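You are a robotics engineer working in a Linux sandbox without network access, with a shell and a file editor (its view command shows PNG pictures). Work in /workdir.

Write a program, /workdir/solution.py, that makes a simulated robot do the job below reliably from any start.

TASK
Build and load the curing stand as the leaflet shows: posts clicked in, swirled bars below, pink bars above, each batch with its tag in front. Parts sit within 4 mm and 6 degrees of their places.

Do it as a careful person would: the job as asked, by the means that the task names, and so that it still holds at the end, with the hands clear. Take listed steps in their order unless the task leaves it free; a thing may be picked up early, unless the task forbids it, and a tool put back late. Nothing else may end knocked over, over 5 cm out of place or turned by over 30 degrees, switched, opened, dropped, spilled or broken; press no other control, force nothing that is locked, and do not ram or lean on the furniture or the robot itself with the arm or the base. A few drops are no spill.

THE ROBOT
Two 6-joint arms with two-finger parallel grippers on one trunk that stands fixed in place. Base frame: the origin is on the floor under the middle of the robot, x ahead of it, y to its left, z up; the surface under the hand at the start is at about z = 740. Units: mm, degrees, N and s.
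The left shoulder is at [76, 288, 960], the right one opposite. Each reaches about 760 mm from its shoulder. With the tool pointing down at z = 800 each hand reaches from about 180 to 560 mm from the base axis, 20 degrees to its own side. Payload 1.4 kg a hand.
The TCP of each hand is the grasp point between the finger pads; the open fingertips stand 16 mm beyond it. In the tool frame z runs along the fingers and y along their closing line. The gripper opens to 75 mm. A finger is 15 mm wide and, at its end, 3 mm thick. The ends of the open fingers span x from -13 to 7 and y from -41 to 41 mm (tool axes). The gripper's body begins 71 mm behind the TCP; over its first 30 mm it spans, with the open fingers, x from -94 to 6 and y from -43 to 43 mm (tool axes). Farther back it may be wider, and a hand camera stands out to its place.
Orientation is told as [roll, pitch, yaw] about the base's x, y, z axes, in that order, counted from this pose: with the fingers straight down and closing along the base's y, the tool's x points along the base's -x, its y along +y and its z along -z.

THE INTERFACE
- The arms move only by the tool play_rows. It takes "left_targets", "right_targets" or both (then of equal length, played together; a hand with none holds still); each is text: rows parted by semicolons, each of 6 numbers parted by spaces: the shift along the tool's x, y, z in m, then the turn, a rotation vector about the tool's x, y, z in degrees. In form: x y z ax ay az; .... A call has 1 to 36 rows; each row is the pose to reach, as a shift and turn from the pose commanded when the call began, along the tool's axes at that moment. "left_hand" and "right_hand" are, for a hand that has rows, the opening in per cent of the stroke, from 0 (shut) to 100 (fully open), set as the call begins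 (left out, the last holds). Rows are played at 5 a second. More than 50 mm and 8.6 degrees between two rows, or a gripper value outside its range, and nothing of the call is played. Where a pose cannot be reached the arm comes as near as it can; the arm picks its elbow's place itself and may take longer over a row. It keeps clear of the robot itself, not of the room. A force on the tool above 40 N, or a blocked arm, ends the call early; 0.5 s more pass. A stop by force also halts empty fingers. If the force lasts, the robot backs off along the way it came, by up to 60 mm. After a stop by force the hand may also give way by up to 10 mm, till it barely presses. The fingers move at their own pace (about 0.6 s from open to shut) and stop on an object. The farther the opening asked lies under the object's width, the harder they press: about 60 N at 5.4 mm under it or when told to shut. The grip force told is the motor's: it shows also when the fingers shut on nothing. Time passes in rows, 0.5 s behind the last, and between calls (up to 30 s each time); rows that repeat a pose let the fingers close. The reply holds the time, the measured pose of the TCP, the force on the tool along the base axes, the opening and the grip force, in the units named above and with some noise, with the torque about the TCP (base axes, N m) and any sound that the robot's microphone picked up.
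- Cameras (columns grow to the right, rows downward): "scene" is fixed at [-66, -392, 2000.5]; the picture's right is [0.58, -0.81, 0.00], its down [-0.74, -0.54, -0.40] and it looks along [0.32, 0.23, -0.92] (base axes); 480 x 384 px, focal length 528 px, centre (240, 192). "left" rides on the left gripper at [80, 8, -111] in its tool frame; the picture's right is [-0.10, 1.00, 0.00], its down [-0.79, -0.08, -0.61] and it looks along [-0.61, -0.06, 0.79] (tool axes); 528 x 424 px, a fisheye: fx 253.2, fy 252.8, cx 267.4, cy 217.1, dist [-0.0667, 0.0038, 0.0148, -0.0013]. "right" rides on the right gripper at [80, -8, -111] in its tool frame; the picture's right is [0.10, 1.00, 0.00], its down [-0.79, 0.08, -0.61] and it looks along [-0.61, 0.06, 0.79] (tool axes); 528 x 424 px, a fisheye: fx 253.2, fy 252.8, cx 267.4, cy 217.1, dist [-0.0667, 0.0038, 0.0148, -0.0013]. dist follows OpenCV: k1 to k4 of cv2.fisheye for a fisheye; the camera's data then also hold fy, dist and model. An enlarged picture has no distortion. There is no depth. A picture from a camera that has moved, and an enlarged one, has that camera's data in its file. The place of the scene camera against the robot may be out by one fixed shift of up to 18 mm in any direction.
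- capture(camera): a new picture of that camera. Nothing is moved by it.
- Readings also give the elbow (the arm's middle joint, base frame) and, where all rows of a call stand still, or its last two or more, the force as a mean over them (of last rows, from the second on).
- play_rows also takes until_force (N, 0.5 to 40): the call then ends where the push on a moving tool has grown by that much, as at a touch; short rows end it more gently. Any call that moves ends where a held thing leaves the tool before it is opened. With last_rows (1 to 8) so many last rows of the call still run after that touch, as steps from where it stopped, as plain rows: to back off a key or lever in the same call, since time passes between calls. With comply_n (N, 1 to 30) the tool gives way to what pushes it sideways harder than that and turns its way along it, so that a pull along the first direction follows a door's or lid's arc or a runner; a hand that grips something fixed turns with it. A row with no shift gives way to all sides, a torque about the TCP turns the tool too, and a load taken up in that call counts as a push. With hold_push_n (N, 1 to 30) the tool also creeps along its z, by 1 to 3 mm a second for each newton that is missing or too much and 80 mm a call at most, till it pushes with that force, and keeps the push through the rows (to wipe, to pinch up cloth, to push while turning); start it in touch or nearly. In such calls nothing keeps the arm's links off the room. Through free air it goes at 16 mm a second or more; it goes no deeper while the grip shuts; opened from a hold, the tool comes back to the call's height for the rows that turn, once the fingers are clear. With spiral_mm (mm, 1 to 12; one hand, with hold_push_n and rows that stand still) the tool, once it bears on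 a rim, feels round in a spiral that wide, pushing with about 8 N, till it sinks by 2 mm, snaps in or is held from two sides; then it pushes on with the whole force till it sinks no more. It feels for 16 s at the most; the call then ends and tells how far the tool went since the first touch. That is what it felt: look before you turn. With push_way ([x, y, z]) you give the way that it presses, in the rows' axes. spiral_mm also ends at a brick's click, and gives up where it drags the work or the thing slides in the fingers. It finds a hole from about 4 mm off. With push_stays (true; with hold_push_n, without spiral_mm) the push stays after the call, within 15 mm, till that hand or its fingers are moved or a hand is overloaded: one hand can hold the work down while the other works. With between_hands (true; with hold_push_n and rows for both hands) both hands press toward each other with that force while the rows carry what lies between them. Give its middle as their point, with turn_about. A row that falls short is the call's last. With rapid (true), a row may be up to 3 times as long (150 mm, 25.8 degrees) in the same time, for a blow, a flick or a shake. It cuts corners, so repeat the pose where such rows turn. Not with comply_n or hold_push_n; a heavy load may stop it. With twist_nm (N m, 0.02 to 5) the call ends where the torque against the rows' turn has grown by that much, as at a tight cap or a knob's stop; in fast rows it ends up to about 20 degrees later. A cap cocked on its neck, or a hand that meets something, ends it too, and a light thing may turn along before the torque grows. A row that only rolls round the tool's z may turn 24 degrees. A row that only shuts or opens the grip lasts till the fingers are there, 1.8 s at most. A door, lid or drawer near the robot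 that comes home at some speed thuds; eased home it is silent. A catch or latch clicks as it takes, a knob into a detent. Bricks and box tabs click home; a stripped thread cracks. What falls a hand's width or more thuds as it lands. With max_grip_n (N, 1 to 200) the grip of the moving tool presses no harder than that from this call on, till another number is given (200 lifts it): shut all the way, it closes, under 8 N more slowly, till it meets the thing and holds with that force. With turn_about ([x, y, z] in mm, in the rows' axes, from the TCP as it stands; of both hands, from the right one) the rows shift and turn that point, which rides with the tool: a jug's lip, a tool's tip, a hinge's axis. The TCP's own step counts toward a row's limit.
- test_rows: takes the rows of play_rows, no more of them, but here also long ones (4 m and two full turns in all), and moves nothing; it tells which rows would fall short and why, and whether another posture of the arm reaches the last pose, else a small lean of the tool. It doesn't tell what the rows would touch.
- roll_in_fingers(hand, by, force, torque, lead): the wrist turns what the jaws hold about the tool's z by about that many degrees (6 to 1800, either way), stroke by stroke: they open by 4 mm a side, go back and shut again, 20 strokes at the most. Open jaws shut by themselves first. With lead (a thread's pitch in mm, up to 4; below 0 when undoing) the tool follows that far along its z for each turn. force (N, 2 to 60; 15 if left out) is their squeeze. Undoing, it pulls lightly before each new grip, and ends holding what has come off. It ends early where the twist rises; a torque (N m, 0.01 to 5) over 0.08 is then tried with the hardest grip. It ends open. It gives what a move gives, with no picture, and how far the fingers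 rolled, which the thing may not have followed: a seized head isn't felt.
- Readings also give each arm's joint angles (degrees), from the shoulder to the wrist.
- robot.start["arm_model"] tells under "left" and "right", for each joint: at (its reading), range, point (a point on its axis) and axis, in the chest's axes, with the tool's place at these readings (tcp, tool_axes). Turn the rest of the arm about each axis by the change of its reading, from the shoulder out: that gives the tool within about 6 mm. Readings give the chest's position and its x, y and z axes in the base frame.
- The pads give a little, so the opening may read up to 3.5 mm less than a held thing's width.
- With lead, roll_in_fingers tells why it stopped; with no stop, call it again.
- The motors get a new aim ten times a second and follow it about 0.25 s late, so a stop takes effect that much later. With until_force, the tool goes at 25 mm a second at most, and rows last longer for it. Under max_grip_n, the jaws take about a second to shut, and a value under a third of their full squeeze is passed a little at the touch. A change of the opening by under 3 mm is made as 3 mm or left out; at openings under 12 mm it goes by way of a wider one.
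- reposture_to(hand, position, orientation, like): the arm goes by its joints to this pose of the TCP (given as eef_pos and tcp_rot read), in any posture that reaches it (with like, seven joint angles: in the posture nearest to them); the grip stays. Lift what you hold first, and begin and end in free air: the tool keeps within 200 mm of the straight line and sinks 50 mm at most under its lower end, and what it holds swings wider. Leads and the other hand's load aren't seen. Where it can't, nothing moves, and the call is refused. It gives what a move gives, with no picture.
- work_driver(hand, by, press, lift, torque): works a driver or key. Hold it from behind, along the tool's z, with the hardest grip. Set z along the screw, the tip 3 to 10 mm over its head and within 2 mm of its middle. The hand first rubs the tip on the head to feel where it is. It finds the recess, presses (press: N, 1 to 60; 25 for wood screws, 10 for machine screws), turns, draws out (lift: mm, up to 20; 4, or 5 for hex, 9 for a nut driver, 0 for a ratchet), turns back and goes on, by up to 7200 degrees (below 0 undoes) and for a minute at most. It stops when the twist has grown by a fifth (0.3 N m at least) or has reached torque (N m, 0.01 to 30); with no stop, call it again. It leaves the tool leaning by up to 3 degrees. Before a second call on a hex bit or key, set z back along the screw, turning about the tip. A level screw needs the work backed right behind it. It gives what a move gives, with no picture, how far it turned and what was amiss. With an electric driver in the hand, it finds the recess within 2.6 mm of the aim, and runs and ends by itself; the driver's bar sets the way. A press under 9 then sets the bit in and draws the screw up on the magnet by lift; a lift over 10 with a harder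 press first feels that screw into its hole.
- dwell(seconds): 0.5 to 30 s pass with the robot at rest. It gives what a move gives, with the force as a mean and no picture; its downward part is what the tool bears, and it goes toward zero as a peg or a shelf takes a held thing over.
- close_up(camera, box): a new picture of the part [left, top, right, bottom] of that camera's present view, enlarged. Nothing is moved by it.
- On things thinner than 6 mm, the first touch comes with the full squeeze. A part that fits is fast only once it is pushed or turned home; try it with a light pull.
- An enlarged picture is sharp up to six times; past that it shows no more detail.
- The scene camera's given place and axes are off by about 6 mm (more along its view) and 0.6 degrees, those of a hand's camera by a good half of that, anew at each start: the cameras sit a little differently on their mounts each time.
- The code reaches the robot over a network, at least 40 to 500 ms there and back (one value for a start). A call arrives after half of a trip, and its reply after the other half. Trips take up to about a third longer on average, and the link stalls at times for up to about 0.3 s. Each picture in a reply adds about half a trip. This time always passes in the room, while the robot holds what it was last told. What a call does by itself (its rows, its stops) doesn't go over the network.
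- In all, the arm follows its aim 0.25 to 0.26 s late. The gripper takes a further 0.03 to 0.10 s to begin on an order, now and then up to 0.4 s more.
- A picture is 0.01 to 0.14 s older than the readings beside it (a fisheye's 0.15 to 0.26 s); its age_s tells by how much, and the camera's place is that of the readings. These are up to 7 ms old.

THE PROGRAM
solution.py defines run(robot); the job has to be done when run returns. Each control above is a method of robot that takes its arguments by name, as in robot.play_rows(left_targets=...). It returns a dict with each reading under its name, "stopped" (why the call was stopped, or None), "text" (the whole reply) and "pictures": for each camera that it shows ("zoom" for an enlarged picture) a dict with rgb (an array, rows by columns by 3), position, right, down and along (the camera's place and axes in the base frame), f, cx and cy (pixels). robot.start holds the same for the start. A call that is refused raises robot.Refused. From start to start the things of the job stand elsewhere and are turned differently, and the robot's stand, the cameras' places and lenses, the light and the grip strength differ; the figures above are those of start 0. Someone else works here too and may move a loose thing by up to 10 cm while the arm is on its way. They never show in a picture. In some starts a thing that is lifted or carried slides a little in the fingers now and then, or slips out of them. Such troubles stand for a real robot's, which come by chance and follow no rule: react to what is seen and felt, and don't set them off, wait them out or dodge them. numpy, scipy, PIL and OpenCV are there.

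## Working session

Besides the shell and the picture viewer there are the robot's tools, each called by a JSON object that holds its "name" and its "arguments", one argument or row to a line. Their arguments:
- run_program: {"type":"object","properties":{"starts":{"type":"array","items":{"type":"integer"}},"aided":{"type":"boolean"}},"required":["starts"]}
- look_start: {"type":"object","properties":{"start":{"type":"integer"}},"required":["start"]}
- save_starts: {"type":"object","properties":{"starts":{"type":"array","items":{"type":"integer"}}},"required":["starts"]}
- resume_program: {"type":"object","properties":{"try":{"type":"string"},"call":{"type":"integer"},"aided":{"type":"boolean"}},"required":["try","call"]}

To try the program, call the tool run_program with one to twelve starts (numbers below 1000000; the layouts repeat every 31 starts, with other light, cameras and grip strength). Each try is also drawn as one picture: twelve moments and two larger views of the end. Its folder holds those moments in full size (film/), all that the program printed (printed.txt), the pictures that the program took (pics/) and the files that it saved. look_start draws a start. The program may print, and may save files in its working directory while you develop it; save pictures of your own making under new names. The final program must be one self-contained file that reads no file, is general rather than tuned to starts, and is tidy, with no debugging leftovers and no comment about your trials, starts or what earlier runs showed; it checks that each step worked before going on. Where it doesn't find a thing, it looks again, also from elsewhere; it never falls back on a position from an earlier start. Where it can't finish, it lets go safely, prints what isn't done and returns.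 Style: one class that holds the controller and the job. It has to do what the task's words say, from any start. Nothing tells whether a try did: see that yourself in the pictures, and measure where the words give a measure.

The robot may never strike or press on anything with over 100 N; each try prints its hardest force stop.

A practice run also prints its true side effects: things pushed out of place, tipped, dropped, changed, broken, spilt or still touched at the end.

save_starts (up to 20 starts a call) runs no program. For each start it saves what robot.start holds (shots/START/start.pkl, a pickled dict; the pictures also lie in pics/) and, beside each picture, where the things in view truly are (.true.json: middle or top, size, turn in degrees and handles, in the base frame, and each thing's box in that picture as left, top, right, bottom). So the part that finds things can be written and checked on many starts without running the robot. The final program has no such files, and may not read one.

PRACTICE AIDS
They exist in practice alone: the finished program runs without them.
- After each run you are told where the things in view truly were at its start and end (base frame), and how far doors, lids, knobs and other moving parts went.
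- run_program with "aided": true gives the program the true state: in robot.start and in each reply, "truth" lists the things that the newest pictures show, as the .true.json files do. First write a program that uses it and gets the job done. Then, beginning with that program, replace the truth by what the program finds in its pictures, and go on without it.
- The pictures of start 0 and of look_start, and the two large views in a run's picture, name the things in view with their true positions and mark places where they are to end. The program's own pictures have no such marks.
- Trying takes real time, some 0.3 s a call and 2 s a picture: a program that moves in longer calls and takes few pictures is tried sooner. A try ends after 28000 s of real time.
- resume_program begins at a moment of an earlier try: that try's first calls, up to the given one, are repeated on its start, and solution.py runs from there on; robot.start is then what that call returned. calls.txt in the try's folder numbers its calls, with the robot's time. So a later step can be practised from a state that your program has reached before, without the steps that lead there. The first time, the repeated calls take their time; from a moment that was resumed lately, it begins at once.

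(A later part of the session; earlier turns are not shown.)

```bash
cd /workdir && sed -n 300,570p parts/f_job.py; cat dev.py ld.py fb.py
```

```text
        return miss[2] < PEG_DOWN - 4 and np.linalg.norm(miss[:2]) < 5

    def click_home(self, post, place):
        """Presses a post that stands in its hole, ever harder, till it clicks."""
        hand = post.hand
        self.glide(hand, [place @ inv(post.grip)], 6)
        self.note('down', self.miss(post, place), self.reply[hand + '_wrist_force'])
        q, force = self.angles(hand), 0
        for more in (10, 17, 21, 25, 29, 33):
            pressed = self.press(hand, q, np.r_[np.linspace(force, more, 4)[1:], more, more])
            force, clicked = more, 'snap' in self.reply['text']
            self.note('press', force, self.miss(post, place), self.reply[hand + '_wrist_force'], clicked)
            if clicked or not pressed:
                break
        if pressed:
            self.press(hand, self.angles(hand), np.linspace(force, 0, 6)[1:])
        return clicked

    def put(self, part, base, seat):
        """Lands the held part lightly on its seat, time and again and ever farther from the middle, until it goes in."""
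        hand, style, mouth = part.hand, part.style, self.mouth(part.kind, seat)
        self.travel(hand, raised(self.hover(part, base.T @ mouth), 6))
        outward = unit((seat[:3, 3] - apply(inv(base.T), shoulder(hand)))[:2])
        for x, y, yaw in SEARCH * style.stride + np.r_[style.ahead * outward, 0]:
            self.line_up(part, base, nudged(mouth, np.array([x, y, 0, 0, 0, yaw])), style.slack)
            if part.kind == 'post':
                if self.feel_in(part, base.T @ seat) and self.click_home(part, base.T @ seat):
                    return
            elif self.land(part, base, mouth) and self.lower(part, base, seat):
                return
            height = self.miss(part, base.T @ mouth)[2]
            if height < -4 or part.kind == 'post':
                self.glide(hand, [raised(self.true_pose(hand), HOVER + 4 - height)], 10)
            else:
                self.swing(hand, max(HOVER + 2 - height, 5))
        raise Trouble('the %s does not go in' % part.kind)

    def stand(self, tag, seat):
        """Sets a tag down between the barely open fingers, and rights it with them till it is seen to stand by itself."""
        hand = tag.hand
        self.travel(hand, raised(self.table.T @ seat, 16) @ inv(tag.grip))
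        for height in (8, 1.5):
            self.look(hand)
            self.trim(hand, raised(self.table.T @ seat, height) @ inv(tag.grip), np.array([4, 4, 1.5, 0.7, 0.7, 3]), pulses=6)
        self.note('stand', self.miss(tag, self.table.T @ seat), self.reply[hand + '_wrist_force'])
        for _ in range(6):
            self.set_fingers(hand, CAGE)
            self.play(hand, [self.aim[hand]] * 3)
            view = self.capture(hand)
            close = self.enlarged(view, self.foot(tag))
            T, support = self.fit([close], tag, view.tool @ tag.grip, (1, 1, 1.5, 0.5, 2, 0.5), self.foot(tag))
            self.note('cage', self.opening(hand), offset(view.tool @ tag.grip, T), np.degrees(T[2, 0]), support)
            if support > 0.7 and abs(T[2, 0]) < np.radians(1.3):
                return
            self.set_fingers(hand, 0)
        raise Trouble('the %s does not stand' % tag.kind)

    def set_down(self, bar, seat):
        """Sets a fallen bar on the table, turned over its end."""
        hand = bar.hand
        self.travel(hand, raised(self.table.T @ seat, 20) @ inv(bar.grip))
        self.check_grip(self.look(hand), bar, True)
        self.trim(hand, raised(self.table.T @ seat, 10) @ inv(bar.grip), np.array([5, 5, 3, 1.5, 1.5, 3]), pulses=6)
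        self.glide(hand, [raised(self.table.T @ seat, -4) @ inv(bar.grip)], 6)
        self.note('set down', self.miss(bar, self.table.T @ seat), self.reply[hand + '_wrist_force'])

    def lower(self, part, base, seat):
        """Lowers a part that has entered its seat and says whether it has reached the bottom."""
        hand = part.hand
        for beyond in (2, 7):
            self.glide(hand, [raised(base.T @ seat, -beyond) @ inv(part.grip)], 6)
            self.note('down', self.miss(part, base.T @ seat), self.reply[hand + '_wrist_force'])
            if self.miss(part, base.T @ seat)[2] < 1.5:
                break
        miss = self.miss(part, self.sight(self.capture(hand), part, base) @ seat)
        self.note('seen', miss)
        return self.sits(part.kind, miss)

    @staticmethod
    def sits(kind, miss):
        """Whether a part that misses its seat by so much is down in it at every corner."""
        rise = miss[2] + np.radians(np.abs(miss[3:5])) @ BOXES[kind][:, 1, 1::-1].max(0)
        limit = 3.5 if kind == 'green shelf' else 5.5       # smaller parts sink the rest of the way by themselves
        return -limit < miss[2] and rise < limit and np.linalg.norm(miss[:2]) < 4 and np.abs(miss[3:]).max() < 5

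    def let_go(self, part, base, seat):
        """Opens the fingers, draws back and sees whether the part sits in its place."""
        hand, style = part.hand, part.style
        if base is self.table:
            T = inv(base.T) @ self.true_pose(hand) @ part.grip
            seat = pose((*T[:2, 3], seat[2, 3]), rz(heading(T @ pose(R=rz(90))) - (0 if style is FLAT_STYLE else 90)))
            self.rename(part, ('tall ' if style is FLAT_STYLE else '') + plain(part.kind))
        part.hand = part.stripes = None
        self.set_in(part, base, seat)
        self.set_fingers(hand, style.width + (22 if base is self.table else 9))
        if part is self.green:
            self.doubt(part, 5 * LYING, afresh=True)
        self.doubt(self.bottom, LYING)
        self.glide(hand, [raised(self.true_pose(hand), style.clear)], 12)
        view = self.look(hand)
        if part.kind != 'post':
            self.check_seat(view, part)
        part.done = base is not self.table

    def check_seat(self, view, part):
        """Raises Trouble unless the part is seen in its seat; another pose has to fit clearly better to be believed."""
        fits = [self.fit([view], part, part.T, spread) for spread in ((1, 1, 0.5, 0.5, 1, 1), (2, 2, 4, 4, 4, 3))]
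        T, support = max(fits, key=lambda fit: fit[1] + 0.2 * self.sits(part.kind, offset(part.T, fit[0])))
        self.note('result', part.kind, offset(part.T, T), support)
        if support < PROOF[plain(part.kind)] - 0.1:
            raise Trouble('the %s is not seen in its place' % part.kind, part)
        if not self.sits(part.kind, offset(part.T, T)):
            self.set_at(part, part.base, T)
            raise Trouble('the %s sits badly' % part.kind)

    def transfer(self, planner):
        """Carries out what the planner proposes, asking it anew where a close look shows things otherwise."""
        if not self.held(self.task.hand):
            for k in range(5):
                plan = planner()
                if plan is None:
                    raise Trouble('no arm reaches')
                self.task = plan
                if k == 0:
                    self.checkpoint(plan.part.kind.replace(' ', '_'))
                if self.approach(plan):
                    break
            self.take(plan)
        part, base, seat = self.task.part, self.task.base, self.task.seat
        if base is not self.table:
            self.put(part, base, seat)
        elif 'tag' in part.kind:
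            self.stand(part, seat)
        else:
            self.set_down(part, seat)
        self.let_go(part, base, seat)

    # ------------------------------------------------------------ the leaflet's steps

    def next_bar(self, shelf, kind):
        """Fills the pockets from the far end; a pocket beyond the first arm's reach is served by way of a nearer one.

        A fallen bar is cleared off a shelf at once; on the table it waits till there is most room."""
        seats, bars = [pose((0, y, POCKET_FLOOR + BAR[2])) for y in POCKETS], self.of_kind(kind)
        fallen = sorted(self.of_kind('tall ' + kind) + self.of_kind('flat ' + kind), key=lambda bar: bar.base is self.table)
        if fallen and fallen[0].base is not self.table:
            return self.righting(fallen[0])
        loose = sorted((bar for bar in bars if not bar.done), key=lambda bar: (bar.base is not shelf, bar.T[0, 3]))
        filled = {np.abs(POCKETS - bar.seat[1, 3]).argmin(): bar for bar in bars if bar.done}
        side = 1 if kind == BATCH['left'] else -1
        empty = sorted((k for k in range(6) if k not in filled), key=lambda k: side * k)
        passing = [bar for k, bar in filled.items() if side * k > side * empty[0]]
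        plan = self.plan(passing + loose, shelf, seats[empty[0]])
        for k in empty[1:]:
            plan = plan or self.plan(loose, shelf, seats[k])
        for bar in fallen:
            plan = plan or self.righting(bar)
        return plan

    def righting(self, bar):
        """A plan to turn a fallen bar over its end onto a free spot: a flat one comes to stand tall, a tall one as it should."""
        others = solids([(part.T, HULLS[part.kind]) for part in self.parts if part.T is not None and part is not bar] + self.keep_out[1:])
        spots = lattice((250, -330, TABLE), (450, 330, TABLE), 50) + (0, self.bottom.T[1, 3], 0)
        spots = sorted(spots, key=lambda p: 0.03 * np.linalg.norm(p - bar.T[:3, 3]) - gap(p[None], others, 120.0))
        chosen = [spots[0]]
        for p in spots[:20]:
            if len(chosen) < 3 and np.linalg.norm(chosen - p, axis=1).min() > 90:
                chosen.append(p)
        return self.plan([bar], self.table, *(inv(self.table.T) @ pose(p + (0, 0, BOXES[bar.kind][0, 1, 0]), rz(yaw) @ ry(pitch))
                                              for p, pitch, yaw in product(chosen, (90, -90), range(-120, 121, 30))))

    def next_post(self):
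        posts = self.of_kind('post')
        x, y = HOLES[sum(post.done for post in posts)]
        loose = sorted((post for post in posts if not post.done), key=lambda post: (post.base is self.rack, -y * post.T[1, 3]))
        return self.plan(loose, self.bottom, pose((x, y, SHELF_TOP)))

    def aside(self, tag):
        """A plan to stand a tag on the table: where the swirled bars were, or else beyond the pink ones."""
        def spots(xs, ys, yaws):
            return [pose((x, self.bottom.T[1, 3] + y, TABLE + TAG[2]), rz(yaw)) for y, x, yaw in product(ys, xs, yaws)]

        obstacles, room = self.obstacles(tag), lattice((-25, -35, 0), (25, 35, 30), 10)
        beyond = sorted(spots(range(355, 480, 20), range(-380, -345, 5), (-90,)), key=lambda T: -gap(apply(T, room), obstacles, 40.0))
        return self.plan([tag], self.table, *(inv(self.table.T) @ T for T in spots((325,), (245,), (0,)) + beyond[:3]))

    def fill(self, kind, planner, finished=lambda part: part.done):
        troubles = 0
        while not all(finished(part) for part in self.parts if plain(part.kind) == kind):
            try:
                self.transfer(planner)
            except Trouble as trouble:
                self.note('TROUBLE', trouble)
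                self.checkpoint('trouble')
                troubles += 1
                if troubles > 7:
                    raise
                self.recover(trouble.missing)

    def recover(self, missing):
        """Draws the working hand up, and looks for what has gone missing."""
        hand, tool = self.task.hand, self.true_pose(self.task.hand)
        for rise in 45, 30, 15:
            if tool[2, 3] + rise < 960 and self.reaches(hand, raised(tool, rise), 0):
                self.glide(hand, [raised(tool, rise)], 12)
                break
        if missing is None:
            self.look(hand)
        elif missing.number < len(self.marks):
            self.refind_mark(missing, hand)
        else:
            self.refind_part(missing, hand)

    def give_up(self):
        """Sets what is held down where it came from, and takes the hands away."""
        hand, part = self.task.hand, self.held(self.task.hand)
        if part:
            with suppress(Trouble):
                self.travel(hand, raised(self.task.source, part.style.depth + 10))
                self.glide(hand, [self.task.source], 8)
            part.hand = None
            self.set_fingers(hand, part.style.width + 12)
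            self.glide(hand, [raised(self.true_pose(hand), part.style.clear)], 12)
        self.rest()

    def rest(self):
        for hand in SIDE:
            self.travel(hand, REST[hand])

    def checkpoint(self, name):
        pass

    def build(self):
        bottom, green, slot = self.bottom, self.green, pose((SLOT_X, 0, SLOT_FLOOR + TAG[2]))
        swirl_tag, rose_tag = self.of_kind('swirl tag'), self.of_kind('rose tag')
        self.fill('swirled bar', lambda: self.next_bar(bottom, 'swirled bar'))
        self.fill('swirl tag', lambda: self.plan(swirl_tag, bottom, slot))
        # The built stand bars the way to the rack, so the rose tag waits on the table for its turn.
        rose_tag[0].style = FACE_STYLE
        self.fill('rose tag', lambda: self.aside(rose_tag[0]), lambda tag: tag.base is self.table)
        rose_tag[0].style = TAG_STYLE
        self.fill('post', self.next_post)
        self.fill('green shelf', lambda: self.plan([green], bottom, pose((0, 0, SHELF_TOP + POST_BODY))))
        self.fill('pink bar', lambda: self.next_bar(green, 'pink bar'))
        self.fill('rose tag', lambda: self.plan(rose_tag, green, slot))
        self.rest()

    def work(self):
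        try:
            self.survey()
            self.build()
        except (Trouble, self.robot.Refused) as trouble:
            self.note('GIVEUP', trouble)
            undone = Counter(PARTS) - Counter(part.kind for part in self.parts if part.done)
            print('Stopped because %s. Not in place: %s.' % (trouble, ', '.join('%s (%d)' % item for item in undone.items()) or 'nothing'))
            with suppress(Trouble, self.robot.Refused):
                self.give_up()
        else:
            print('The stand is built and loaded.')


def run(robot):
    Job(robot).work()
"""development wrapper: logs, overlays, checkpoints"""
import pickle,glob,time,os,traceback
import numpy as np
np.set_printoptions(precision=2,suppress=True,linewidth=220)
import core
from core import *
LOG=open('log.txt','w')
class Proxy:
    def __init__(s,r): s._r=r; s.n=0; s.start=r.start; s.Refused=r.Refused; s.truth=None
    def __getattr__(s,k):
        f=getattr(s._r,k)
        def g(**kw):
            s.n+=1; r=f(**kw)
            if 'truth' in r: s.truth=r['truth']
            return r
        return g
def fmt(x):
    if isinstance(x,dict): return ' '.join(f'{k[0]}{fmt(v)}' for k,v in x.items())
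    if isinstance(x,(float,np.floating)): return '%.2f'%x
    if isinstance(x,(np.ndarray,list,tuple)):
        try: return '['+' '.join('%.1f'%v if abs(v)>=3 else '%.2f'%v for v in np.ravel(x))+']'
        except Exception: return str(x)
    return str(x)
def draw(j,v,sc=2,extra=()):
    im=np.clip(v.image[:,:,::-1],0,255).astype(np.uint8); im=cv2.resize(im,None,fx=sc,fy=sc,interpolation=cv2.INTER_CUBIC)
    for p,T in [(p,j.pose_in(v,p)) for p in j.parts if p.T is not None]+list(extra):
        rows=j.showing(v,p,T)
        if not len(rows): continue
        w=borne_out(j.scan(v,rows,T,2)[0])
        for u,ww in zip(pixels_of(v,apply(T,rows[:,:3])),w):
            x,y=((u+.5)*sc).astype(int); im[max(y-1,0):y+1,max(x-1,0):x+1]=(255,0,0) if ww>.4 else (0,0,255)
    return im
class Dev(Job):
    def __init__(s,robot):
        s.pend=None; s.rec=[]
        super().__init__(Proxy(robot))
    def note(s,*w): print(s.robot.n,'%.0f'%s.reply['t'],*[fmt(x) for x in w],file=LOG,flush=True)
    def flush(s):
        if s.pend is not None:
            v,n=s.pend; s.pend=None
            cv2.imwrite('o%04d.jpg'%n,draw(s,v))
            rec=dict(vars(v)); rec['lens']={k:x for k,x in v.lens.items() if k!='rgb'}; rec['image']=np.clip(v.image,0,255).astype(np.uint8)
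            pickle.dump((rec,s.snapshot()),open('v%04d.pkl'%n,'wb'))
    def view_from(s,h,pic):
        s.flush(); v=super().view_from(h,pic); s.pend=(v,s.robot.n); return v
    def play(s,*a,**k):
        s.flush(); return super().play(*a,**k)
    def register(s,v,g=None):
        pre=s.true_pose(v.hand,v.read); super().register(v,g); s.note('look',v.hand,v.tool[:3,3],'jump',offset(pre,v.tool),v.support)
    def snapshot(s):
        d={k:v for k,v in vars(s).items() if k not in('robot','pend','rec')}; d['reply']={k:v for k,v in s.reply.items() if k!='pictures'}; return d
    def checkpoint(s,name):
        s.flush(); pickle.dump(s.snapshot(),open('ck%04d_%s.pkl'%(s.robot.n,name),'wb')); s.note('CHECKPOINT',name)
    @classmethod
    def restore(cls,robot,path):
        s=cls.__new__(cls); vars(s).update(pickle.load(open(path,'rb'))); s.pend=None; s.robot=Proxy(robot); s.defaults(); s.robot.n=int(os.path.basename(path)[2:6]); return s
    def zoomed(s,v,part,T,base,under):
        im=np.clip(v.image[:,:,::-1],0,255).astype(np.uint8).copy()
        for p,X in ((part,T),(base,under))[:2-(base is s.table)]:
            rows=s.showing(v,p,X)
            if len(rows):
                for u,w in zip(pixels_of(v,apply(X,rows[:,:3])),borne_out(s.scan(v,rows,X,2)[0])): im[int(u[1]+.5),int(u[0]+.5)]=(255,255,0) if w>.4 else (0,0,255)
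        cv2.imwrite('z%04d.png'%s.robot.n,im)
        rec=dict(vars(v)); rec['lens']={k:x for k,x in v.lens.items() if k!='rgb'}; rec['image']=np.clip(v.image,0,255).astype(np.uint8); rec['partT']=T; rec['under']=under
        pickle.dump((rec,s.snapshot()),open('v%04d.pkl'%s.robot.n,'wb'))
    def pulsed(s,h,q,step,pulse): s.note('  pulse',step,s.angles(h)-q)
    def defaults(s):
        for p in s.parts: vars(p).setdefault('failed',[]); vars(p).setdefault('origin',None); p.style=STYLES.get(p.kind)
        for k,v in dict(aim_doubt={hand: 4*LOST_AIM for hand in SIDE},stickiness={hand: np.array([0.15, 0.05, 0, 0, 0, 0]) for hand in SIDE}).items():
            if not hasattr(s,k): setattr(s,k,v)
def guarded(j,f):
    try: f()
    except Exception: traceback.print_exc(file=LOG); LOG.flush(); print(traceback.format_exc().split('\n')[-2][-150:])
    j.flush(); j.checkpoint('end')
import sys,pickle; sys.path.insert(0,'/workdir')
import numpy as np,cv2,core
from core import *
np.set_printoptions(precision=2,suppress=True,linewidth=200)
def load(run,n):
    rec,snap=pickle.load(open('/workdir/runs/%s/v%04d.pkl'%(run,int(n)),'rb')); v=Bag(**rec); v.image=v.image.astype(np.float32)
    j=Job.__new__(Job); vars(j).update(snap)
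    for p in j.parts: p.style=STYLES.get(p.kind)
    return j,v
import sys,pickle,time; sys.path.insert(0,'/workdir')
from ld import *
def ck(p):
    j=Job.__new__(Job); vars(j).update(pickle.load(open('/workdir/runs/'+p+'.pkl','rb'))); [(vars(p).setdefault('failed',[]),setattr(p,'style',STYLES.get(p.kind))) for p in j.parts]; return j
if __name__=='__main__':
  for p,kind in (('039_start99/ck0664_trouble','pink bar'),('039_start95/ck0164_swirled_bar','swirled bar')):
    j=ck(p); log=[]; j.note=lambda *w: log.append(w)
    bar=[b for b in j.of_kind(kind) if not b.done][0]; T0=bar.T.copy(); print(p,T0[:3,3],heading(T0))
    for h in SIDE: print(h,offset(j.read_pose(h,pose(T0[:3,3],DOWN)),pose(T0[:3,3],DOWN)))
    for yaw in (-110,-90,-70):
        out=[]
        for x in (173,177,181,186):
            j.set_at(bar,j.table,pose((x,*T0[1:3,3]),rz(yaw))); t=time.time()
            pl=j.next_bar(j.green if kind=='pink bar' else j.bottom,kind)
            w=log[-1] if pl else None
            out.append('%d:'%x+('%s t%.0f l%d %s o%d s%.1f'%(w[3][0],w[8],w[10],w[12].round(),w[14],w[16]) if pl else 'NONE')+' (%.0fs)'%(time.time()-t))
        print(yaw,' | '.join(out),flush=True)
```

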